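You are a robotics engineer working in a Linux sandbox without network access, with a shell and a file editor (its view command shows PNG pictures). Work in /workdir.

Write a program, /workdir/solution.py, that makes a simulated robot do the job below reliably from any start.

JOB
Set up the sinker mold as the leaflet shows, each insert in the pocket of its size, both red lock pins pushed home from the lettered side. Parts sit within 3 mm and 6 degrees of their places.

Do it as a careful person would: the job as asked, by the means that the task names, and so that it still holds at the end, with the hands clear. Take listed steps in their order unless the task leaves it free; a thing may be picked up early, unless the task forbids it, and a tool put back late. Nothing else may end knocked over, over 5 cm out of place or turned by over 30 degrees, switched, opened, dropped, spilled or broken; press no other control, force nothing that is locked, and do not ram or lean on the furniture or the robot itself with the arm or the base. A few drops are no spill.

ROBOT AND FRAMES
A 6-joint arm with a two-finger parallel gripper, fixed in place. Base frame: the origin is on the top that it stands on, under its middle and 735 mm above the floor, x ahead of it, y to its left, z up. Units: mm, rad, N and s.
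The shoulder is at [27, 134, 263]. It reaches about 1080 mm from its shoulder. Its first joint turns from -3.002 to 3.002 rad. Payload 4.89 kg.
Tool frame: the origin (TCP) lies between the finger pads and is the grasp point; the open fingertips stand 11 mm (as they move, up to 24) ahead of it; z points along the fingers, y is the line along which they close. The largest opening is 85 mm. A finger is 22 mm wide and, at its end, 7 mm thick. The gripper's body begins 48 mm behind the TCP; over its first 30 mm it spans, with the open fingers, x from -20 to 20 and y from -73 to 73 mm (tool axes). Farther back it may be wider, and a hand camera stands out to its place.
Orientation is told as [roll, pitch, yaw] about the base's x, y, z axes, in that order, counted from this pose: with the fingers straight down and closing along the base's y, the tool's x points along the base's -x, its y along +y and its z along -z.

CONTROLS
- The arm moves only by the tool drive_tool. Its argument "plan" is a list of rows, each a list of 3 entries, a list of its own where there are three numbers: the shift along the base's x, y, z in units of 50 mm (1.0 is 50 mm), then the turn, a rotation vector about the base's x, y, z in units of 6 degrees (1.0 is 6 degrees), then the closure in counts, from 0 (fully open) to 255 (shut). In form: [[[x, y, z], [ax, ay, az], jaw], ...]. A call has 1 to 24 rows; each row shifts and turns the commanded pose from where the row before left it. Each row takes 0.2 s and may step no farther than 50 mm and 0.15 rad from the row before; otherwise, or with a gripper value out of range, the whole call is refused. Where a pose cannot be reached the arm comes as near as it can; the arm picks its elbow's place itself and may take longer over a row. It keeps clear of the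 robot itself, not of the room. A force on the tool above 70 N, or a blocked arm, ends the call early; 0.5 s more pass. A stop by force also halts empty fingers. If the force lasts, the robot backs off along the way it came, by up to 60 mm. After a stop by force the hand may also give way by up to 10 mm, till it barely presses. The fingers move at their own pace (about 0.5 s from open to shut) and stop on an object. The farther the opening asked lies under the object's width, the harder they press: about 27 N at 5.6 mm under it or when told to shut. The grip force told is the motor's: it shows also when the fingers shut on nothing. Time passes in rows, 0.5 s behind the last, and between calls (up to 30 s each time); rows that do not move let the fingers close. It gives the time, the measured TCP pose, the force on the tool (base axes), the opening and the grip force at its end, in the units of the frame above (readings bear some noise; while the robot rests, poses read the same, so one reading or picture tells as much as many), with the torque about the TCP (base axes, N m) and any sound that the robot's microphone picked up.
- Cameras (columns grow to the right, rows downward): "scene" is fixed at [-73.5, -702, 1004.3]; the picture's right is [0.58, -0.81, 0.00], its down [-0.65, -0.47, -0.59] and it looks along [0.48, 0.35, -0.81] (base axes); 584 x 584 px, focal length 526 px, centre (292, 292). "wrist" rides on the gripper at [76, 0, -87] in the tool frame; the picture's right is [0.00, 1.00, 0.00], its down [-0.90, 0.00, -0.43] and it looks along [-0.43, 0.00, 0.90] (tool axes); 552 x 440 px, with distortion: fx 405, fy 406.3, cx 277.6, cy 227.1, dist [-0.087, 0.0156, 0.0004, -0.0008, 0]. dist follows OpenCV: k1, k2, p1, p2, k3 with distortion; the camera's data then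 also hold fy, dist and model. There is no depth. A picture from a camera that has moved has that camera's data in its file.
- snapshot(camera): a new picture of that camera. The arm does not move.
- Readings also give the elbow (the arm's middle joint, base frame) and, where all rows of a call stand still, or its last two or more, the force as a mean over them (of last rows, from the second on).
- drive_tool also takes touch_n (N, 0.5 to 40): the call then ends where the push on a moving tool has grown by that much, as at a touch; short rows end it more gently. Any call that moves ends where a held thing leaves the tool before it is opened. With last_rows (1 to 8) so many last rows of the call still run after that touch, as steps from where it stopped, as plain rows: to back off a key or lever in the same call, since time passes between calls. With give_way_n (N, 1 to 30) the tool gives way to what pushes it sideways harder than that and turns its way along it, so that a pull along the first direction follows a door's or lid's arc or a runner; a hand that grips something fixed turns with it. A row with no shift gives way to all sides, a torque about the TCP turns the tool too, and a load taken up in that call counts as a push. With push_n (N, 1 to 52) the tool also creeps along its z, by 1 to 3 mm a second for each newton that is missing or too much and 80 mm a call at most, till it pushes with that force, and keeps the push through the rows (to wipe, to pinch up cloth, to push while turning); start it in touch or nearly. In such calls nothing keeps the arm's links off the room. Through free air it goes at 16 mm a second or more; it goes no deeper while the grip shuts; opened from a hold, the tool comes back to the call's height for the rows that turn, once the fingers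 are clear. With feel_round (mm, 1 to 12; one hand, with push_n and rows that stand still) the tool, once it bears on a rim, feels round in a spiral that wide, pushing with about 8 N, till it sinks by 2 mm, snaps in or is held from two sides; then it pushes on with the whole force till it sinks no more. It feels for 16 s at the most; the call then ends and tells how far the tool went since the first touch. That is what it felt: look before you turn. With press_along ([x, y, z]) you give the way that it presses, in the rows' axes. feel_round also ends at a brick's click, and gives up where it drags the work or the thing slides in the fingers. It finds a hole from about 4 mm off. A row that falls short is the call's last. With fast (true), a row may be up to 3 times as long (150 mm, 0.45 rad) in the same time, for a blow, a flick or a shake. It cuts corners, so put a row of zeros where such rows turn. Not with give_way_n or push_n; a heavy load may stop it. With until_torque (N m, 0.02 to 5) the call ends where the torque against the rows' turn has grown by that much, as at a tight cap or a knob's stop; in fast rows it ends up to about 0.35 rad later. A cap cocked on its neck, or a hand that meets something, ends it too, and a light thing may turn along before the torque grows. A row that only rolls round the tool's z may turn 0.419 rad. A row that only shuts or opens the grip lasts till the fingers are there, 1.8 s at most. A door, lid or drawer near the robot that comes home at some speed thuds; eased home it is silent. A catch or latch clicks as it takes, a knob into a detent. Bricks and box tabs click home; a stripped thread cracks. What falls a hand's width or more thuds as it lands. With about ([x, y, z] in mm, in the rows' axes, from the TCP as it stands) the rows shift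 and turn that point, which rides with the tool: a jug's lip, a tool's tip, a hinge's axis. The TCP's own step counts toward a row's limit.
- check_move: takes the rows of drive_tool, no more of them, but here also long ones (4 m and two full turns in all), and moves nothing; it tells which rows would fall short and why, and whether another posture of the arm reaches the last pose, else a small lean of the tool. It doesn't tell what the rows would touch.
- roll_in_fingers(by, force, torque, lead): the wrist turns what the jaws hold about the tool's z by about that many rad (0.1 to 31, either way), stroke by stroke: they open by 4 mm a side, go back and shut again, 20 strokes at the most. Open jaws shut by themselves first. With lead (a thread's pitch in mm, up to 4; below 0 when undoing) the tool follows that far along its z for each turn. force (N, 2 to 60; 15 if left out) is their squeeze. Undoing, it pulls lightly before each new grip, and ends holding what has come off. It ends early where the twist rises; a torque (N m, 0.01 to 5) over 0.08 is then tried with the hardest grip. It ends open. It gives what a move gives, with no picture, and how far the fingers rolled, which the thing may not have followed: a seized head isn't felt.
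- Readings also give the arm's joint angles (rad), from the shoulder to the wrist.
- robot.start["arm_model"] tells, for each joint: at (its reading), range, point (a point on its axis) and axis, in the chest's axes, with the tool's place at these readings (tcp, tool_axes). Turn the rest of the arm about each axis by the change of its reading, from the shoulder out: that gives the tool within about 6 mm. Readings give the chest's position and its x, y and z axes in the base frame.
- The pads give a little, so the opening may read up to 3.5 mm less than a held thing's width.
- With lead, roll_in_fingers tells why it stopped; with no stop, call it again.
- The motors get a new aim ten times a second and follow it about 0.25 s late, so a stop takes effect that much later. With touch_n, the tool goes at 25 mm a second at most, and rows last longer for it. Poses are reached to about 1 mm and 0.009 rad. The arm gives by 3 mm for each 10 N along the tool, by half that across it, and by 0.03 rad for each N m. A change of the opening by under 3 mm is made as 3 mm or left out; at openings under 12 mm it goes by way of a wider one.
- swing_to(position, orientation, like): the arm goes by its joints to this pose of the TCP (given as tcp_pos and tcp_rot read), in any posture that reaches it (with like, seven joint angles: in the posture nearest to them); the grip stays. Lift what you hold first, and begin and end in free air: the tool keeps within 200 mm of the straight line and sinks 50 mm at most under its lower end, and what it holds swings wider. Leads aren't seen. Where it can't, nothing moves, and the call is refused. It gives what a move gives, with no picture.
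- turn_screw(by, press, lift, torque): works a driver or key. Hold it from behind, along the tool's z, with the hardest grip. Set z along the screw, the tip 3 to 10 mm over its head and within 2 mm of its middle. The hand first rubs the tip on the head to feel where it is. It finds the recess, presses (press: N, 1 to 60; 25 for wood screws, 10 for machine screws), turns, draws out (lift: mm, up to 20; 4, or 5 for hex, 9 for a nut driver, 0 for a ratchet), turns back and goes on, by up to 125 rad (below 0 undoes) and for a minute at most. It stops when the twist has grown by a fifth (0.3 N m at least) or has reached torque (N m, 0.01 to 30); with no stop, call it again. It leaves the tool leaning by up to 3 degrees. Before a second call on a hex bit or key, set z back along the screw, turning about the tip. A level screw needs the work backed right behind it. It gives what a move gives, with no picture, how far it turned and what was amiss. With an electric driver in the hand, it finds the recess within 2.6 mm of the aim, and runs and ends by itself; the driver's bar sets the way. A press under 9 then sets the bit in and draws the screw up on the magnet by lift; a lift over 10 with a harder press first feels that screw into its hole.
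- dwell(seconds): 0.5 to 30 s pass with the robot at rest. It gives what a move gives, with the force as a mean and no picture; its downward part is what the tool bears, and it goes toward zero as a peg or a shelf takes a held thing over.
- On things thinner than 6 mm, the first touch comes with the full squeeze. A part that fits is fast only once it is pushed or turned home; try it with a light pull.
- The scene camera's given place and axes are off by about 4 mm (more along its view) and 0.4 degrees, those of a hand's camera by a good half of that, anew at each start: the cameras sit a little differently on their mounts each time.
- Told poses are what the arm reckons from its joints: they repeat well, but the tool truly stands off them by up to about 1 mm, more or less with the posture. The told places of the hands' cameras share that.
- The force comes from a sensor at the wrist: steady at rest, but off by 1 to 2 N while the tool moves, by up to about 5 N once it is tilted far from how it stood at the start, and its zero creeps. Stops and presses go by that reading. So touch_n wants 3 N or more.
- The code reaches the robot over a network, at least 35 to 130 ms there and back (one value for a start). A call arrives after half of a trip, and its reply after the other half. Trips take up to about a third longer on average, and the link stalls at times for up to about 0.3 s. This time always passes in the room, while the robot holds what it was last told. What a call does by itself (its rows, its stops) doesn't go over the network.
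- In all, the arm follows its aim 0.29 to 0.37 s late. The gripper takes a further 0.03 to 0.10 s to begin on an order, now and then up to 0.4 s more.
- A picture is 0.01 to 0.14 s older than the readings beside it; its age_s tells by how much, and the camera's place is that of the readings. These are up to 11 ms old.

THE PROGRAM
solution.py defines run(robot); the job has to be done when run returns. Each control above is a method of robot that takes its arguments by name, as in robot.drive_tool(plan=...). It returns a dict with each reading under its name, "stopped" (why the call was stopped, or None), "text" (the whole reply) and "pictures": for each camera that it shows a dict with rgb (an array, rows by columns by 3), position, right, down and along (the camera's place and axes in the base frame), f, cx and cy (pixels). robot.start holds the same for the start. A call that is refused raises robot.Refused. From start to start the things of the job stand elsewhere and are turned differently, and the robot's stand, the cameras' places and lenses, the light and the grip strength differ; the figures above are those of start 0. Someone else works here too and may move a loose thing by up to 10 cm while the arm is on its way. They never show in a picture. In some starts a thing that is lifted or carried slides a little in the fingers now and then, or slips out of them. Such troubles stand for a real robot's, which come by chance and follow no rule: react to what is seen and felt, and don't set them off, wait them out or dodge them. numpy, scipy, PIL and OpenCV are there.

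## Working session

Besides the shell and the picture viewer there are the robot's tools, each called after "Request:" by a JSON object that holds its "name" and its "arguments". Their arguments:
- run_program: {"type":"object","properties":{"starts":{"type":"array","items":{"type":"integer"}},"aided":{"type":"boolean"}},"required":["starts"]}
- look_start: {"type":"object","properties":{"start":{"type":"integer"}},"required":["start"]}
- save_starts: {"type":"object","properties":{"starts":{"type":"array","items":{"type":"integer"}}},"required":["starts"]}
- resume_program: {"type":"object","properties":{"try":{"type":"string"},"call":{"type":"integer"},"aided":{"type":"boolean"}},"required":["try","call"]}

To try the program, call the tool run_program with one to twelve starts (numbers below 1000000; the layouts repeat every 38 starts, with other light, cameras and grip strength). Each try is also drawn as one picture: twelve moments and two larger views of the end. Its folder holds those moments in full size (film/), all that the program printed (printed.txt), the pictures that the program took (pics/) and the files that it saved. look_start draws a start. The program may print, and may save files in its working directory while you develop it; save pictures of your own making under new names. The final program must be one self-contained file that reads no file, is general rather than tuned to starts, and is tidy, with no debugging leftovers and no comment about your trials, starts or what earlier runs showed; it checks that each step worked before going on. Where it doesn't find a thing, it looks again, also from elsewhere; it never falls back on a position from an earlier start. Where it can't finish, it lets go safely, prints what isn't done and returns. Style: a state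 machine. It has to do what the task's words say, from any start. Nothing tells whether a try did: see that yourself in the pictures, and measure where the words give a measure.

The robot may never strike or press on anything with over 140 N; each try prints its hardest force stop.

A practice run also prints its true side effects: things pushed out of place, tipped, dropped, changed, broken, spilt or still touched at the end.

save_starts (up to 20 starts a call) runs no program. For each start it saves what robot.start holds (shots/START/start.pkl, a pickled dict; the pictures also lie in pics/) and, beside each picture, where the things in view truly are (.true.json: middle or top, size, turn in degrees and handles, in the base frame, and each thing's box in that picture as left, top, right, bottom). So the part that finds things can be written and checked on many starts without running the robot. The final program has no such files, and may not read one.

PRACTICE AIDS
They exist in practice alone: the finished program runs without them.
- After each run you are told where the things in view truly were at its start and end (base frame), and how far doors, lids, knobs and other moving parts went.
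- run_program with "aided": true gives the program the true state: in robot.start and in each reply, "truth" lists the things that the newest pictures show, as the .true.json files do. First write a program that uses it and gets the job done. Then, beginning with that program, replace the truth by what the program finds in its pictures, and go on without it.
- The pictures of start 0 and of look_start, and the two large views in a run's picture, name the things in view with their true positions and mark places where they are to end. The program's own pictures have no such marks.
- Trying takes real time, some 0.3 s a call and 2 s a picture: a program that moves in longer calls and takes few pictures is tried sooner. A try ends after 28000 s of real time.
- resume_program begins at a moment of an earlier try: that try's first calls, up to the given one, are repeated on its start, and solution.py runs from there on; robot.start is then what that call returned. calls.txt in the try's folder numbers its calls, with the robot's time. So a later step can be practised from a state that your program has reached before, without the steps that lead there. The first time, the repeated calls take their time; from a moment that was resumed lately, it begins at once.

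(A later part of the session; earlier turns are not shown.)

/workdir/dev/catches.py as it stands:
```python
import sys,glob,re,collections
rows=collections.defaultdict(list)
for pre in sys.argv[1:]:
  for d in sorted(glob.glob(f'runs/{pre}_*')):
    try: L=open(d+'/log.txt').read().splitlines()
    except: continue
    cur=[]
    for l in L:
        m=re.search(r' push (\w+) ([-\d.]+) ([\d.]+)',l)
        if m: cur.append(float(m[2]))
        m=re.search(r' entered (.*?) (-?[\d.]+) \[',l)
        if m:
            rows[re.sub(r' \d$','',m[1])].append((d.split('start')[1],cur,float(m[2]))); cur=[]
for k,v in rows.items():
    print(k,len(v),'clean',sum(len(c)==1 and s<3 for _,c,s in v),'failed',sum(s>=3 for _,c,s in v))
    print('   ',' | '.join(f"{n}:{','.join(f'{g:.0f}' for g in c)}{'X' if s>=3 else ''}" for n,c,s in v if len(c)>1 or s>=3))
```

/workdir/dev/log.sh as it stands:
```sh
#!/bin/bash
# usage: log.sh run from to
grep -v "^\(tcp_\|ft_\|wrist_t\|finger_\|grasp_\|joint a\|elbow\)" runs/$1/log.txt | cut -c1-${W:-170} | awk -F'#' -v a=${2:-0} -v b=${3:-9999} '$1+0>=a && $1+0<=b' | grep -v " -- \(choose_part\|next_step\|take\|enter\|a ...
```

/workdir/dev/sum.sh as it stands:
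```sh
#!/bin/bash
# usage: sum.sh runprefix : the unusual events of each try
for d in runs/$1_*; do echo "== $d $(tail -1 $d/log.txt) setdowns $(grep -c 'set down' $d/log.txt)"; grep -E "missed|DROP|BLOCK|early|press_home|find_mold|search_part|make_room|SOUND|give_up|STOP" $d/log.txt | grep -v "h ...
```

Request:
{"name": "run_program", "arguments": {"starts": [51,63,52,84,92,93,96,97,100,102,103,107], "aided": true}}

```text
start 51: the program ran to its end; ended at 483 s after 261 calls; force stops 0; side effects: none; picture: runs/022_start51/film.png
truly, at the start (base frame, mm): quarter ounce insert middle [351.0, -427.0, 30.0], turned 172.0 degrees; half ounce insert middle [185.0, -418.0, 30.0], turned -67.0 degrees; one ounce insert middle [260.0, -491.0, 14.0], turned 178.0 degrees; two ounce insert middle [497.0, -425.0, 30.0], turned -120.0 degrees; sprue plate middle [435.0, -227.0, 28.0], turned 0.0 degrees; lock pin middle [245.0, -235.0, 27.0], turned 0.0 degrees; lock pin middle [645.0, -235.0, 27.0], turned 0.0 degrees; core pin middle [625.0, -386.0, 45.0], turned 0.0 degrees; core pin middle [679.0, -387.0, 45.0], turned 0.0 degrees; core pin middle [625.0, -326.0, 45.0], turned 0.0 degrees; core pin middle [680.0, -326.0, 45.0], turned 0.0 degrees; pouring cup middle [281.0, -154.0, 15.0], turned -49.0 degrees; mold leaflet middle [445.0, -27.0, 133.0], turned 0.0 degrees; mold block middle [445.0, -347.0, 50.0], turned 0.0 degrees; mold parts board middle [445.0, -312.0, 21.0], turned 0.0 degrees
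truly, at the end (base frame, mm): sprue plate middle [444.0, -347.0, 66.0], turned 0.0 degrees; lock pin middle [350.0, -358.0, 75.0], turned 0.0 degrees; lock pin middle [539.0, -358.0, 75.0], turned 0.0 degrees; core pin middle [424.0, -347.0, 65.0], turned -15.0 degrees; core pin middle [504.0, -347.0, 65.0], turned 165.0 degrees; core pin middle [384.0, -347.0, 65.0], turned 76.0 degrees; core pin middle [464.0, -347.0, 65.0], turned -15.0 degrees; pouring cup middle [444.0, -347.0, 77.0], turned -25.0 degrees; mold leaflet middle [445.0, -31.0, 133.0], turned 1.0 degrees
The mold is set up.

start 63: the program ran to its end; ended at 463 s after 243 calls; force stops 0; side effects: none; picture: runs/022_start63/film.png
truly, at the start (base frame, mm): quarter ounce insert middle [334.0, -255.0, 30.0], turned -173.0 degrees; half ounce insert middle [382.0, -99.0, 12.0], turned -178.0 degrees; one ounce insert middle [244.0, -424.0, 18.0], turned 120.0 degrees; two ounce insert middle [601.0, -399.0, 30.0], turned -45.0 degrees; sprue plate middle [485.0, -177.0, 28.0], turned 0.0 degrees; lock pin middle [295.0, -185.0, 27.0], turned 0.0 degrees; lock pin middle [695.0, -185.0, 27.0], turned 0.0 degrees; core pin middle [675.0, -336.0, 45.0], turned 0.0 degrees; core pin middle [729.0, -337.0, 45.0], turned 0.0 degrees; core pin middle [675.0, -276.0, 45.0], turned 0.0 degrees; core pin middle [730.0, -276.0, 45.0], turned 0.0 degrees; pouring cup middle [160.0, -217.0, 15.0], turned 64.0 degrees; mold leaflet middle [533.0, 21.0, 133.0], turned 2.0 degrees; mold block middle [495.0, -297.0, 50.0], turned 0.0 degrees; mold parts board middle [495.0, -262.0, 21.0], turned 0.0 degrees
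truly, at the end (base frame, mm): two ounce insert middle [555.0, -297.0, 42.0], turned 136.0 degrees; sprue plate middle [494.0, -297.0, 66.0], turned 0.0 degrees; lock pin middle [401.0, -308.0, 75.0], turned 0.0 degrees; lock pin middle [588.0, -308.0, 75.0], turned 0.0 degrees; core pin middle [474.0, -296.0, 65.0], turned -26.0 degrees; core pin middle [554.0, -296.0, 65.0], turned 153.0 degrees; core pin middle [434.0, -297.0, 65.0], turned 76.0 degrees; core pin middle [514.0, -297.0, 65.0], turned -15.0 degrees; pouring cup middle [495.0, -296.0, 77.0], turned 108.0 degrees; mold leaflet middle [533.0, 21.0, 133.0], turned 2.0 degrees
The mold is set up.

start 52: the program ran to its end; ended at 430 s after 233 calls; force stops 0; side effects: none; picture: runs/022_start52/film.png
truly, at the start (base frame, mm): quarter ounce insert middle [330.0, -417.0, 30.0], turned 45.0 degrees; half ounce insert middle [178.0, -340.0, 30.0], turned 38.0 degrees; one ounce insert middle [387.0, -448.0, 30.0], turned 134.0 degrees; two ounce insert middle [589.0, -356.0, 30.0], turned -90.0 degrees; sprue plate middle [435.0, -227.0, 28.0], turned 0.0 degrees; lock pin middle [245.0, -235.0, 27.0], turned 0.0 degrees; lock pin middle [645.0, -235.0, 27.0], turned 0.0 degrees; core pin middle [625.0, -386.0, 45.0], turned 0.0 degrees; core pin middle [679.0, -387.0, 45.0], turned 0.0 degrees; core pin middle [625.0, -326.0, 45.0], turned 0.0 degrees; core pin middle [680.0, -326.0, 45.0], turned 0.0 degrees; pouring cup middle [248.0, -159.0, 15.0], turned 141.0 degrees; mold block middle [445.0, -347.0, 50.0], turned 0.0 degrees; mold parts board middle [445.0, -312.0, 21.0], turned 0.0 degrees; mold leaflet middle [419.0, -23.0, 133.0], turned 1.0 degrees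; orange cloth middle [905.0, -273.0, 22.0], its own corners [[848.0, -348.0, 13.0], [911.0, -297.0, 1.0], [988.0, -338.0, 20.0], [842.0, -182.0, 1.0]], 25% lying open
truly, at the end (base frame, mm): sprue plate middle [446.0, -347.0, 66.0], turned 0.0 degrees; lock pin middle [352.0, -358.0, 75.0], turned 1.0 degrees; lock pin middle [540.0, -358.0, 75.0], turned 0.0 degrees; core pin middle [426.0, -347.0, 65.0], turned -15.0 degrees; core pin middle [506.0, -347.0, 65.0], turned 165.0 degrees; core pin middle [385.0, -347.0, 65.0], turned 75.0 degrees; core pin middle [465.0, -346.0, 65.0], turned -15.0 degrees; pouring cup middle [446.0, -347.0, 77.0], turned 172.0 degrees; mold leaflet middle [419.0, -27.0, 133.0], turned 1.0 degrees
The mold is set up.

start 84: the program ran to its end; ended at 410 s after 221 calls; force stops 0; side effects: none; picture: runs/022_start84/film.png
truly, at the start (base frame, mm): quarter ounce insert middle [427.0, -160.0, 18.0], turned -51.0 degrees; half ounce insert middle [373.0, -440.0, 30.0], turned -76.0 degrees; one ounce insert middle [230.0, -426.0, 30.0], turned 151.0 degrees; two ounce insert middle [576.0, -417.0, 30.0], turned 8.0 degrees; sprue plate middle [435.0, -227.0, 28.0], turned 0.0 degrees; lock pin middle [245.0, -235.0, 27.0], turned 0.0 degrees; lock pin middle [645.0, -235.0, 27.0], turned 0.0 degrees; core pin middle [625.0, -386.0, 45.0], turned 0.0 degrees; core pin middle [679.0, -387.0, 45.0], turned 0.0 degrees; core pin middle [625.0, -326.0, 45.0], turned 0.0 degrees; core pin middle [680.0, -326.0, 45.0], turned 0.0 degrees; pouring cup middle [134.0, -296.0, 15.0], turned -49.0 degrees; mold leaflet middle [441.0, -21.0, 133.0], turned 1.0 degrees
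truly, at the end (base frame, mm): sprue plate middle [445.0, -348.0, 66.0], turned 0.0 degrees; lock pin middle [351.0, -359.0, 75.0], turned 1.0 degrees; lock pin middle [539.0, -359.0, 75.0], turned 0.0 degrees; core pin middle [424.0, -348.0, 65.0], turned -15.0 degrees; core pin middle [505.0, -348.0, 65.0], turned 165.0 degrees; core pin middle [385.0, -348.0, 65.0], turned 76.0 degrees; core pin middle [465.0, -347.0, 65.0], turned -15.0 degrees; pouring cup middle [445.0, -348.0, 77.0], turned -3.0 degrees; mold leaflet middle [444.0, -19.0, 133.0], turned 1.0 degrees
The mold is set up.

start 92: the program ran to its end; ended at 413 s after 225 calls; force stops 0; side effects: none; picture: runs/022_start92/film.png
truly, at the start (base frame, mm): quarter ounce insert middle [367.0, -418.0, 30.0], turned -95.0 degrees; half ounce insert middle [254.0, -489.0, 18.0], turned -1.0 degrees; one ounce insert middle [428.0, -490.0, 18.0], turned 31.0 degrees; two ounce insert middle [597.0, -250.0, 30.0], turned 164.0 degrees; sprue plate middle [435.0, -227.0, 28.0], turned 0.0 degrees; lock pin middle [245.0, -235.0, 27.0], turned 0.0 degrees; lock pin middle [645.0, -235.0, 27.0], turned 0.0 degrees; core pin middle [625.0, -386.0, 45.0], turned 0.0 degrees; core pin middle [679.0, -387.0, 45.0], turned 0.0 degrees; core pin middle [625.0, -326.0, 45.0], turned 0.0 degrees; core pin middle [680.0, -326.0, 45.0], turned 0.0 degrees; pouring cup middle [300.0, -256.0, 27.0], turned 90.0 degrees; mold leaflet middle [420.0, -38.0, 133.0], turned 3.0 degrees
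truly, at the end (base frame, mm): sprue plate middle [445.0, -346.0, 66.0], turned 0.0 degrees; lock pin middle [350.0, -358.0, 75.0], turned 0.0 degrees; lock pin middle [538.0, -358.0, 75.0], turned 0.0 degrees; core pin middle [425.0, -347.0, 65.0], turned -15.0 degrees; core pin middle [505.0, -346.0, 65.0], turned 164.0 degrees; core pin middle [385.0, -346.0, 65.0], turned 76.0 degrees; core pin middle [465.0, -346.0, 65.0], turned -15.0 degrees; pouring cup middle [445.0, -346.0, 77.0], turned 108.0 degrees; mold leaflet middle [422.0, -36.0, 133.0], turned 3.0 degrees
The mold is set up.

start 93: the program ran to its end; ended at 480 s after 251 calls; force stops 0; side effects: none; picture: runs/022_start93/film.png
truly, at the start (base frame, mm): quarter ounce insert middle [547.0, -109.0, 18.0], turned 98.0 degrees; half ounce insert middle [161.0, -259.0, 18.0], turned 38.0 degrees; one ounce insert middle [428.0, -234.0, 30.0], turned 67.0 degrees; two ounce insert middle [303.0, -436.0, 18.0], turned 31.0 degrees; sprue plate middle [485.0, -177.0, 28.0], turned 0.0 degrees; lock pin middle [295.0, -185.0, 27.0], turned 0.0 degrees; lock pin middle [695.0, -185.0, 27.0], turned 0.0 degrees; core pin middle [675.0, -336.0, 45.0], turned 0.0 degrees; core pin middle [729.0, -337.0, 45.0], turned 0.0 degrees; core pin middle [675.0, -276.0, 45.0], turned 0.0 degrees; core pin middle [730.0, -276.0, 45.0], turned 0.0 degrees; pouring cup middle [484.0, -103.0, 15.0], turned -88.0 degrees; mold leaflet middle [473.0, 26.0, 133.0], turned -2.0 degrees; mold parts board middle [495.0, -262.0, 21.0], turned 0.0 degrees
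truly, at the end (base frame, mm): sprue plate middle [494.0, -294.0, 66.0], turned 1.0 degrees; lock pin middle [401.0, -308.0, 75.0], turned 1.0 degrees; lock pin middle [589.0, -304.0, 75.0], turned 1.0 degrees; core pin middle [474.0, -295.0, 65.0], turned -14.0 degrees; core pin middle [554.0, -293.0, 65.0], turned 166.0 degrees; core pin middle [434.0, -296.0, 65.0], turned 76.0 degrees; core pin middle [514.0, -294.0, 65.0], turned -14.0 degrees; pouring cup middle [494.0, -294.0, 77.0], turned -103.0 degrees; mold leaflet middle [473.0, 27.0, 133.0], turned -2.0 degrees
The mold is set up.

start 96: the program ran to its end; ended at 453 s after 244 calls; force stops 0; side effects: none; picture: runs/022_start96/film.png
truly, at the start (base frame, mm): quarter ounce insert middle [373.0, -98.0, 18.0], turned -171.0 degrees; half ounce insert middle [380.0, -357.0, 30.0], turned 14.0 degrees; one ounce insert middle [348.0, -292.0, 30.0], turned -105.0 degrees; two ounce insert middle [184.0, -269.0, 18.0], turned 124.0 degrees; sprue plate middle [485.0, -177.0, 28.0], turned 0.0 degrees; lock pin middle [295.0, -185.0, 27.0], turned 0.0 degrees; lock pin middle [695.0, -185.0, 27.0], turned 0.0 degrees; core pin middle [675.0, -336.0, 45.0], turned 0.0 degrees; core pin middle [729.0, -337.0, 45.0], turned 0.0 degrees; core pin middle [675.0, -276.0, 45.0], turned 0.0 degrees; core pin middle [730.0, -276.0, 45.0], turned 0.0 degrees; pouring cup middle [216.0, -341.0, 27.0], turned 34.0 degrees; mold block middle [495.0, -297.0, 50.0], turned 0.0 degrees; mold parts board middle [495.0, -262.0, 21.0], turned 0.0 degrees
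truly, at the end (base frame, mm): sprue plate middle [494.0, -297.0, 66.0], turned 0.0 degrees; lock pin middle [401.0, -308.0, 75.0], turned 0.0 degrees; lock pin middle [588.0, -308.0, 75.0], turned -1.0 degrees; core pin middle [474.0, -297.0, 65.0], turned -15.0 degrees; core pin middle [554.0, -297.0, 65.0], turned 164.0 degrees; core pin middle [434.0, -297.0, 65.0], turned 75.0 degrees; core pin middle [514.0, -297.0, 65.0], turned -28.0 degrees; pouring cup middle [494.0, -297.0, 77.0], turned 74.0 degrees; mold leaflet middle [514.0, 30.0, 133.0], turned 0.0 degrees
The mold is set up.

start 97: the program ran to its end; ended at 370 s after 196 calls; force stops 0; side effects: none; picture: runs/022_start97/film.png
truly, at the start (base frame, mm): quarter ounce insert middle [578.0, -374.0, 30.0], turned 114.0 degrees; half ounce insert middle [248.0, -422.0, 18.0], turned -137.0 degrees; one ounce insert middle [517.0, -417.0, 18.0], turned -115.0 degrees; two ounce insert middle [402.0, -374.0, 30.0], turned 48.0 degrees; sprue plate middle [485.0, -177.0, 28.0], turned 0.0 degrees; lock pin middle [295.0, -185.0, 27.0], turned 0.0 degrees; lock pin middle [695.0, -185.0, 27.0], turned 0.0 degrees; core pin middle [675.0, -336.0, 45.0], turned 0.0 degrees; core pin middle [729.0, -337.0, 45.0], turned 0.0 degrees; core pin middle [675.0, -276.0, 45.0], turned 0.0 degrees; core pin middle [730.0, -276.0, 45.0], turned 0.0 degrees; pouring cup middle [184.0, -320.0, 15.0], turned 170.0 degrees; mold leaflet middle [513.0, 15.0, 133.0], turned 5.0 degrees; mold parts board middle [495.0, -262.0, 21.0], turned 0.0 degrees; mold block middle [495.0, -297.0, 50.0], turned 0.0 degrees
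truly, at the end (base frame, mm): sprue plate middle [494.0, -297.0, 66.0], turned 0.0 degrees; lock pin middle [401.0, -308.0, 75.0], turned 0.0 degrees; lock pin middle [589.0, -308.0, 75.0], turned 0.0 degrees; core pin middle [474.0, -297.0, 65.0], turned -15.0 degrees; core pin middle [555.0, -297.0, 65.0], turned 164.0 degrees; core pin middle [435.0, -297.0, 65.0], turned 75.0 degrees; core pin middle [514.0, -297.0, 65.0], turned -15.0 degrees; pouring cup middle [494.0, -296.0, 77.0], turned -145.0 degrees; mold leaflet middle [513.0, 15.0, 133.0], turned 5.0 degrees
The mold is set up.

start 100: the program ran to its end; ended at 372 s after 203 calls; force stops 0; side effects: none; picture: runs/022_start100/film.png
truly, at the start (base frame, mm): quarter ounce insert middle [204.0, -355.0, 18.0], turned 48.0 degrees; half ounce insert middle [330.0, -391.0, 30.0], turned 36.0 degrees; one ounce insert middle [393.0, -369.0, 30.0], turned 13.0 degrees; two ounce insert middle [492.0, -422.0, 18.0], turned 173.0 degrees; sprue plate middle [485.0, -177.0, 28.0], turned 0.0 degrees; lock pin middle [295.0, -185.0, 27.0], turned 0.0 degrees; lock pin middle [695.0, -185.0, 27.0], turned 0.0 degrees; core pin middle [675.0, -336.0, 45.0], turned 0.0 degrees; core pin middle [729.0, -337.0, 45.0], turned 0.0 degrees; core pin middle [675.0, -276.0, 45.0], turned 0.0 degrees; core pin middle [730.0, -276.0, 45.0], turned 0.0 degrees; pouring cup middle [339.0, -218.0, 27.0], turned 94.0 degrees; mold leaflet middle [503.0, 9.0, 133.0], turned -4.0 degrees; mold parts board middle [495.0, -262.0, 21.0], turned 0.0 degrees; mold block middle [495.0, -297.0, 50.0], turned 0.0 degrees
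truly, at the end (base frame, mm): sprue plate middle [496.0, -296.0, 66.0], turned 0.0 degrees; lock pin middle [401.0, -308.0, 75.0], turned 1.0 degrees; lock pin middle [590.0, -308.0, 75.0], turned 0.0 degrees; core pin middle [475.0, -296.0, 65.0], turned -15.0 degrees; core pin middle [556.0, -296.0, 65.0], turned 165.0 degrees; core pin middle [436.0, -297.0, 65.0], turned 76.0 degrees; core pin middle [516.0, -297.0, 65.0], turned -15.0 degrees; pouring cup middle [496.0, -297.0, 77.0], turned 108.0 degrees; mold leaflet middle [503.0, 9.0, 133.0], turned -4.0 degrees
The mold is set up.

start 102: the program ran to its end; ended at 497 s after 263 calls; force stops 0; side effects: none; picture: runs/022_start102/film.png
truly, at the start (base frame, mm): quarter ounce insert middle [580.0, -420.0, 30.0], turned 93.0 degrees; half ounce insert middle [353.0, -176.0, 30.0], turned 91.0 degrees; one ounce insert middle [263.0, -346.0, 30.0], turned -21.0 degrees; two ounce insert middle [642.0, -497.0, 16.0], turned 4.0 degrees; sprue plate middle [485.0, -227.0, 28.0], turned 0.0 degrees; lock pin middle [295.0, -235.0, 27.0], turned 0.0 degrees; lock pin middle [695.0, -235.0, 27.0], turned 0.0 degrees; core pin middle [675.0, -386.0, 45.0], turned 0.0 degrees; core pin middle [729.0, -387.0, 45.0], turned 0.0 degrees; core pin middle [675.0, -326.0, 45.0], turned 0.0 degrees; core pin middle [730.0, -326.0, 45.0], turned 0.0 degrees; pouring cup middle [143.0, -315.0, 15.0], turned 37.0 degrees; mold leaflet middle [485.0, -37.0, 133.0], turned 0.0 degrees; mold parts board middle [495.0, -312.0, 21.0], turned 0.0 degrees; mold block middle [495.0, -347.0, 50.0], turned 0.0 degrees
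truly, at the end (base frame, mm): sprue plate middle [494.0, -346.0, 66.0], turned 0.0 degrees; lock pin middle [400.0, -358.0, 75.0], turned -1.0 degrees; lock pin middle [588.0, -358.0, 75.0], turned -1.0 degrees; core pin middle [474.0, -346.0, 65.0], turned -16.0 degrees; core pin middle [554.0, -346.0, 65.0], turned 162.0 degrees; core pin middle [434.0, -346.0, 65.0], turned 77.0 degrees; core pin middle [514.0, -346.0, 65.0], turned -16.0 degrees; pouring cup middle [494.0, -346.0, 77.0], turned 82.0 degrees; mold leaflet middle [484.0, -32.0, 133.0], turned 1.0 degrees
The mold is set up.

start 103: the program ran to its end; ended at 502 s after 268 calls; force stops 0; side effects: none; picture: runs/022_start103/film.png
truly, at the start (base frame, mm): quarter ounce insert middle [519.0, -385.0, 30.0], turned -55.0 degrees; half ounce insert middle [469.0, -366.0, 30.0], turned -178.0 degrees; one ounce insert middle [391.0, -380.0, 30.0], turned 53.0 degrees; two ounce insert middle [173.0, -362.0, 16.0], turned -89.0 degrees; sprue plate middle [485.0, -177.0, 28.0], turned 0.0 degrees; lock pin middle [295.0, -185.0, 27.0], turned 0.0 degrees; lock pin middle [695.0, -185.0, 27.0], turned 0.0 degrees; core pin middle [675.0, -336.0, 45.0], turned 0.0 degrees; core pin middle [729.0, -337.0, 45.0], turned 0.0 degrees; core pin middle [675.0, -276.0, 45.0], turned 0.0 degrees; core pin middle [730.0, -276.0, 45.0], turned 0.0 degrees; pouring cup middle [423.0, -234.0, 27.0], turned -148.0 degrees; mold leaflet middle [474.0, 24.0, 133.0], turned 1.0 degrees
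truly, at the end (base frame, mm): sprue plate middle [495.0, -296.0, 66.0], turned 0.0 degrees; lock pin middle [401.0, -308.0, 75.0], turned -1.0 degrees; lock pin middle [588.0, -308.0, 75.0], turned -2.0 degrees; core pin middle [475.0, -296.0, 65.0], turned -15.0 degrees; core pin middle [555.0, -296.0, 65.0], turned 165.0 degrees; core pin middle [435.0, -296.0, 65.0], turned 76.0 degrees; core pin middle [515.0, -296.0, 65.0], turned -14.0 degrees; pouring cup middle [496.0, -296.0, 77.0], turned 151.0 degrees; mold leaflet middle [475.0, 26.0, 133.0], turned 1.0 degrees
The mold is set up.

start 107: the program ran to its end; ended at 442 s after 236 calls; force stops 0; side effects: none; picture: runs/022_start107/film.png
truly, at the start (base frame, mm): quarter ounce insert middle [347.0, -225.0, 30.0], turned 160.0 degrees; half ounce insert middle [216.0, -333.0, 30.0], turned 110.0 degrees; one ounce insert middle [350.0, -443.0, 14.0], turned 180.0 degrees; two ounce insert middle [550.0, -398.0, 30.0], turned -21.0 degrees; sprue plate middle [485.0, -177.0, 28.0], turned 0.0 degrees; lock pin middle [295.0, -185.0, 27.0], turned 0.0 degrees; lock pin middle [695.0, -185.0, 27.0], turned 0.0 degrees; core pin middle [675.0, -336.0, 45.0], turned 0.0 degrees; core pin middle [729.0, -337.0, 45.0], turned 0.0 degrees; core pin middle [675.0, -276.0, 45.0], turned 0.0 degrees; core pin middle [730.0, -276.0, 45.0], turned 0.0 degrees; pouring cup middle [294.0, -428.0, 15.0], turned 38.0 degrees; mold block middle [495.0, -297.0, 50.0], turned 0.0 degrees
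truly, at the end (base frame, mm): sprue plate middle [494.0, -297.0, 66.0], turned 0.0 degrees; lock pin middle [401.0, -308.0, 75.0], turned 0.0 degrees; lock pin middle [589.0, -309.0, 75.0], turned 0.0 degrees; core pin middle [474.0, -297.0, 65.0], turned -15.0 degrees; core pin middle [554.0, -298.0, 65.0], turned 165.0 degrees; core pin middle [434.0, -297.0, 65.0], turned 75.0 degrees; core pin middle [514.0, -298.0, 65.0], turned -16.0 degrees; pouring cup middle [494.0, -298.0, 77.0], turned 71.0 degrees; mold leaflet middle [522.0, 11.0, 133.0], turned 5.0 degrees
The mold is set up.
```

```bash
cd /workdir; python dev/catches.py 022; N=6 dev/sum.sh 022 | cut -c1-130; grep -h -A3 wiggled runs/022_start51/log.txt | head -40 | cut -c1-100
```

```text
1/4 oz insert 12 clean 8 failed 0
    103:5,22 | 107:5,21 | 52:21,21 | 96:20,21
1/2 oz insert 12 clean 11 failed 0
    52:6,22
1 oz insert 12 clean 11 failed 0
    92:13,22
2 oz insert 13 clean 6 failed 1
    100:4,21 | 102:13,22 | 107:5,15,22 | 51:13,21 | 52:5,5X | 92:6,13,22 | 93:13,22
sprue plate 13 clean 6 failed 1
    100:31,31 | 102:4,4X | 102:16,31 | 103:31,31 | 107:5,8,31,31 | 93:5,31 | 96:31,31
lock pin 24 clean 19 failed 0
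    102:6,30 | 103:6,29 | 63:7,31 | 93:26,30 | 96:7,31
core pin 48 clean 40 failed 0
    100:6,40 | 102:6,40 | 103:5,40 | 103:5,39 | 107:5,39 | 51:5,40 | 84:6,40 | 93:27,41
pouring cup 12 clean 11 failed 0
    84:6,14
== runs/022_start100 372#203 end; cpu 28.81 setdowns 0
== runs/022_start102 497#263 end; cpu 35.91 setdowns 1
58#29 -- search_part
243#126 entered sprue plate 27.10 [-0.38  0.48 27.56]
== runs/022_start103 502#268 end; cpu 35.67 setdowns 2
54#29 -- search_part
== runs/022_start107 442#236 end; cpu 32.54 setdowns 1
== runs/022_start51 483#261 end; cpu 34.12 setdowns 1
84#44 -- search_part
102#53 DROPPED
103#54 -- search_part
114#62 DROPPED
115#63 -- search_part
== runs/022_start52 430#233 end; cpu 29.56 setdowns 0
168#92 entered 2 oz insert 16.10 [-0.08  0.3  17.07]
== runs/022_start63 463#243 end; cpu 49.15 setdowns 2
90#42 DROPPED
91#43 -- search_part
== runs/022_start84 410#221 end; cpu 30.90 setdowns 0
== runs/022_start92 413#225 end; cpu 29.16 setdowns 0
== runs/022_start93 480#251 end; cpu 28.45 setdowns 0
== runs/022_start96 453#244 end; cpu 35.42 setdowns 2
123#70 DROPPED
124#71 -- search_part
== runs/022_start97 370#196 end; cpu 28.93 setdowns 0
226#123 wiggled 14.90 [ 0.59  0.03 -0.08]
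228#124 push False 21.40 21.50 [-0.21 -0.07  0.22]
228#124 entered 2 oz insert 0.10 [ 0.5  -0.1   0.44]
228#124 -- release
--
410#225 wiggled 6.20 [ 0.68  0.78 -0.15]
414#226 push False 39.60 39.50 [-0.82  0.38  0.85]
414#226 entered core pin 4 -0.10 [ 0.37 -0.19 -0.31]
414#226 -- release
```

View /workdir/runs/022_start63/film.png

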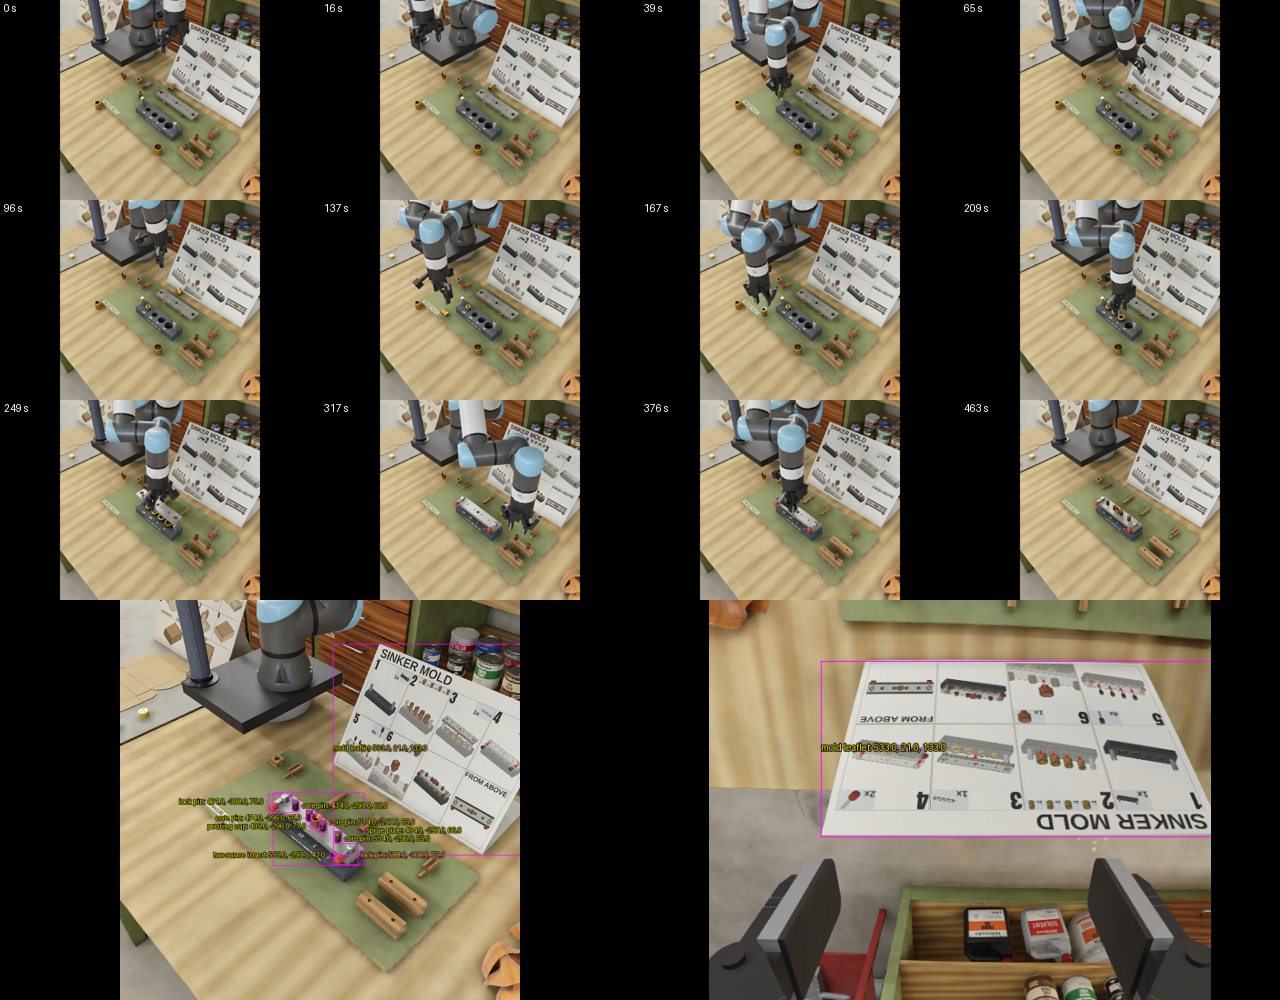

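```bash
cd /workdir; W=150 dev/log.sh 022_start51 60 150; echo; W=150 dev/log.sh 022_start63 60 105; echo;  W=150 dev/log.sh 022_start96 100 135
```

```text
62#32 held 19.60 [ 0.3   0.   -0.03] [0.14 0.05 0.35] [0. 0. 1.]
69#35   load 0.93 0.93 [ 0.38 -0.34  0.24] [ 0.08 -0.26 -0.  ] T[-0.1  0.2 -0.3] t0
69#35 mold mold block 0.86 327 [-0.11  0.58  0.01] 0.02
69#35 mold mold block 0.86 328 [-0.11  0.58  0.01] 0.02
78#39 push False 21.70 21.50 [ 0.02 -0.33  1.57]
78#39 entered 1/4 oz insert -0.20 [ 0.12 -0.07 -0.07]
78#39 -- release
81#42 seated? 1/4 oz insert 0.86 90 [ 0.05 -0.05 -0.31] 0.28
81#42 target 1/2 oz insert
81#42 grip [ 185.02 -418.17   56.32] [-0. -0. -1.] [-0.87  0.5   0.  ] 40 [-0.   -0.   44.32]
84#44   recognise 1/4 oz insert [ 196.9 -430.9   22. ] tilt 90 yaw 16.7 -0.04 T[-187.1  -83.9  -20. ] t0 (0.36 110)
84#44 -- search_part
92#47   stock 1/2 oz insert [ 219.1 -349.    30. ] tilt 0 yaw -2.8 0.92 T[-0.9 -0.  -0. ] t0
92#47 target 1/2 oz insert
92#47 grip [ 219.13 -348.95   56.32] [ 0. -0. -1.] [ 0.5  -0.86  0.  ] 40 [-0.    0.   44.32]
95#49   recognise 1/2 oz insert [ 219.5 -349.1   30. ] tilt 0 yaw -10.7 0.87 T[-0.5 -0.1 -0. ] t0 (0.87 161)
100#52 held 24.00 [ 0.19 -0.31 -0.52] [0.39 0.09 0.55] [0. 0. 1.]
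102#53 STOP stopped in row 5: the held thing left the tool; the commanded pose is now the measured one
102#53 not arrived [-205.18   39.7    37.77    0.     -0.     -1.05] clock: 101.6
102#53 dropped 0.00 stopped in row 5: the held thing left the tool; the commanded pose is now the measured one
102#53 -- after_drop
102#53 DROPPED
103#54 -- search_part
105#56   stock 1/2 oz insert [ 219.  -350.9   30. ] tilt 0 yaw -4.6 0.88 T[-0.   0.1 -0. ] t0
105#56 target 1/2 oz insert
105#56 grip [ 218.92 -350.79   56.32] [ 0. -0. -1.] [ 0.5  -0.86  0.  ] 40 [-0.    0.   44.32]
107#58   recognise 1/2 oz insert [ 218.5 -350.4   30. ] tilt 0 yaw -9.9 0.86 T[-0.5  0.6 -0. ] t0 (0.86 161)
112#61 held 23.60 [ 0.2  -0.31  0.28] [ 0.14 -0.11  0.72] [0. 0. 1.]
114#62 STOP stopped in row 7: the held thing left the tool; the commanded pose is now the measured one
114#62 not arrived [-206.17   39.04   47.85    0.     -0.     -1.05] clock: 114.0
114#62 dropped 0.00 stopped in row 7: the held thing left the tool; the commanded pose is now the measured one
114#62 -- after_drop
114#62 DROPPED
115#63 -- search_part
117#65   stock 1/2 oz insert [ 217.5 -350.3   30. ] tilt 0 yaw -2.9 0.89 T[-0.5 -0.3 -0. ] t0
117#65 target 1/2 oz insert
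117#65 grip [ 217.46 -350.13   56.32] [ 0. -0. -1.] [ 0.5  -0.86  0.  ] 40 [-0.   -0.   44.32]
119#67   recognise 1/2 oz insert [ 217.6 -349.9   30. ] tilt 0 yaw -7.2 0.88 T[-0.4  0.1 -0. ] t0 (0.88 161)
124#70 held 24.00 [ 0.16 -0.31  0.28] [ 0.2  -0.06  0.6 ] [0. 0. 1.]
129#72   load 0.95 0.95 [ 0.26 -0.03  0.13] [ 0.06 -0.17 -0.  ] T[-0.4  0.1  0. ] t0
129#72 mold mold block 0.91 285 [ 0.12 -0.1  -0.09] 0.00
129#72 mold mold block 0.91 285 [ 0.11 -0.1  -0.11] 0.01
138#76 push False 22.00 21.50 [-0.25 -0.13  1.64]
138#76 entered 1/2 oz insert -0.50 [ 0.07  0.13 -0.18]
138#76 -- release
142#79 seated? 1/2 oz insert 0.88 108 [-0.16  0.14  0.22] 0.92
142#79 target 1 oz insert
142#79 -- inspect

65#36   recognise 1/2 oz insert [380.8 -98.9  12. ] tilt 90 yaw 2.8 0.78 T[-1.2  0.1 -0. ] t90 (0.74 120)
65#36 grip [ 381.24 -107.48   25.58] [-0.03  0.71 -0.71] [-0.03  0.71  0.71] 40 [-16.26   0.     3.  ]
68#38   recognise 1/2 oz insert [381.1 -99.   11.9] tilt 90 yaw 2.3 0.71 T[-0.9  0.  -0.1] t90 (0.63 119)
75#41 held 23.50 [-0.05 -0.01  0.65] [1.39 1.83 2.47] [0. 0. 1.]
75#41 -- set_down
90#42 STOP stopped in row 7: the held thing left the tool; the commanded pose is now the measured one
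90#42 not arrived [ 50.92 139.69  35.82  -0.02   0.01   0.72] clock: 89.6
90#42 dropped 0.00 stopped in row 7: the held thing left the tool; the commanded pose is now the measured one
90#42 -- after_drop
90#42 DROPPED
91#43 -- search_part
99#46   stock 1/2 oz insert [428.2 -96.7  12. ] tilt 90 yaw 58.5 0.80 T[-1.8 -0.7 -0. ] t90
99#46 target 1/2 oz insert
99#46 -- inspect

100#57   load 0.94 0.94 [-0.52 -0.01  0.07] [ 0.01 -0.27  0.  ] T[ 0.3  0.1 -0.7] t0
100#57 mold mold block 0.84 265 [-0.12 -0.06  0.08] 0.04
100#57 mold mold block 0.84 265 [-0.13 -0.06  0.1 ] 0.04
109#61 push False 21.50 21.50 [ 0.2  -0.59  2.31]
109#61 entered 1 oz insert -0.00 [ 0.03 -0.13  0.18]
109#61 -- release
112#64 seated? 1 oz insert 0.86 122 [ 0.05 -0.17 -0.57] 0.39
112#64 target 2 oz insert
112#64 grip [ 188.2  -271.78   45.75] [-0.23  0.13 -0.97] [-0.84  0.48  0.26] 48 [-6.4  -0.   45.66]
115#66   recognise 2 oz insert [ 183.9 -269.3   18. ] tilt 0 yaw -6.6 0.85 T[-0.1 -0.3 -0. ] t0 (0.85 203)
121#69 held 32.00 [ 0.13 -0.38  0.42] [1.56 0.49 0.83] [0. 0. 1.]
123#70 STOP stopped in row 5: the held thing left the tool; the commanded pose is now the measured one
123#70 not arrived [-278.27   52.16  -23.01    0.15    0.08    2.02] clock: 122.9
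123#70 dropped 0.00 stopped in row 5: the held thing left the tool; the commanded pose is now the measured one
123#70 -- after_drop
123#70 DROPPED
124#71 -- search_part
132#74   stock 2 oz insert [ 188.8 -232.2   16. ] tilt 90 yaw -7.9 0.88 T[-0.2 -0.2  0. ] t90
132#74 target 2 oz insert
132#74 -- inspect
```

```bash
cd /workdir; cat dev/devhead.py; cat dev/build.py; for d in runs/01[3-9]_* runs/02*; do [ -f $d/log.txt ] && awk -v d=$d '/ target /{t=$0; sub(/.* target /,"",t)} /DROPPED/{print d, $1, t}' $d/log.txt; done
```

```text
# ---- DEV logging
import traceback, time
np.set_printoptions(precision=2, suppress=True, linewidth=200)
_D = dict(clock=0, truth=[], n=0, tool=None)
_NAME = {"1/4 oz insert": "quarter", "1/2 oz insert": "half", "1 oz insert": "one ounce", "2 oz insert": "two ounce", "leaflet": "leaflet", "board": "board"}
def dev(*a):
    def f(x):
        if isinstance(x, (float, np.floating)): return f"{x:.2f}"
        if isinstance(x, tuple): return "(" + " ".join(f(y) for y in x) + ")"
        return str(x)
    if _D.get("file"): print(f"{_D['clock']:.0f}#{_D['n']}", *map(f, a), file=_D["file"], flush=True)
    else: print(f"{_D['clock']:.0f}#{_D['n']}", *map(f, a))
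def dev_trace(): dev("BLOCKED", " < ".join(f"{f.name}:{f.lineno}" for f in traceback.extract_tb(__import__("sys").exc_info()[2])[::-1]), __import__("sys").exc_info()[1])
def _truth(thing):
    ts = [t for t in _D["truth"] if _NAME.get(thing.kind.name, thing.kind.name) in t["name"]]
    if not ts: return ""
    t = min(ts, key=lambda t: np.linalg.norm(thing.middle - t["centre"]))
    return f"T{(thing.middle - t['centre']).round(1)} t{t['tilt']}"
def dev_seen(tag, things, *more):
    for t in things:
        if t: dev(" ", tag, t.kind.name, t.middle.round(1), f"tilt {t.tilt:.0f} yaw {t.pose.yaw:.1f}", float(t.score), _truth(t), *more)
def dev_load(best, share, held, view, first):
    if best: dev("  load", share, first, view.tool.R.T @ (best.pose.p - held.p), np.degrees(view.tool.R.T @ swing(held.z, best.pose.z)), _truth(best))
def dev_look(job): job.look()
class _Spy:
    def __init__(s, robot): s.r = robot; s.start = robot.start; s.Refused = robot.Refused
    def drive_tool(s, **k):
        _D["n"] += 1; r = s.r.drive_tool(**k); _D["clock"] = r["clock"]
        if r["clock"] > 900: raise SystemExit("too long")
        if r["stopped"] and "as much as was asked" not in r["stopped"]: dev("STOP", r["stopped"][:200])
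        if "heard" in r["text"] or "sound" in r["text"]: dev("SOUND", [l for l in r["text"].split("\n") if "heard" in l or "sound" in l])
        return r
    def snapshot(s, **k):
        _D["n"] += 1; r = s.r.snapshot(**k); _D["truth"] = r.get("truth", [])
        return r
_run = run
def run(robot):
    _D["file"] = open("log.txt", "w"); _run(_Spy(robot)); dev("end; cpu", time.process_time())
import glob,sys,re
s=''.join(open(f).read() for f in sorted(glob.glob('/workdir/src/*.py')))
if sys.argv[1:]==['final']: s=''.join(l for l in s.splitlines(True) if not l.rstrip().endswith('# DEV'))
else: s+=open('/workdir/dev/devhead.py').read()
compile(s,'solution.py','exec'); open('/workdir/solution.py','w').write(s); print(len(s.splitlines()),'lines')
runs/020_start40 172#86 1 oz insert
runs/020_start40 289#142 2 oz insert
runs/020_start48 100#50 1/2 oz insert
runs/020_start67 218#114 sprue plate
runs/022_start51 102#53 1/2 oz insert
runs/022_start51 114#62 1/2 oz insert
runs/022_start63 90#42 1/2 oz insert
runs/022_start96 123#70 2 oz insert
```

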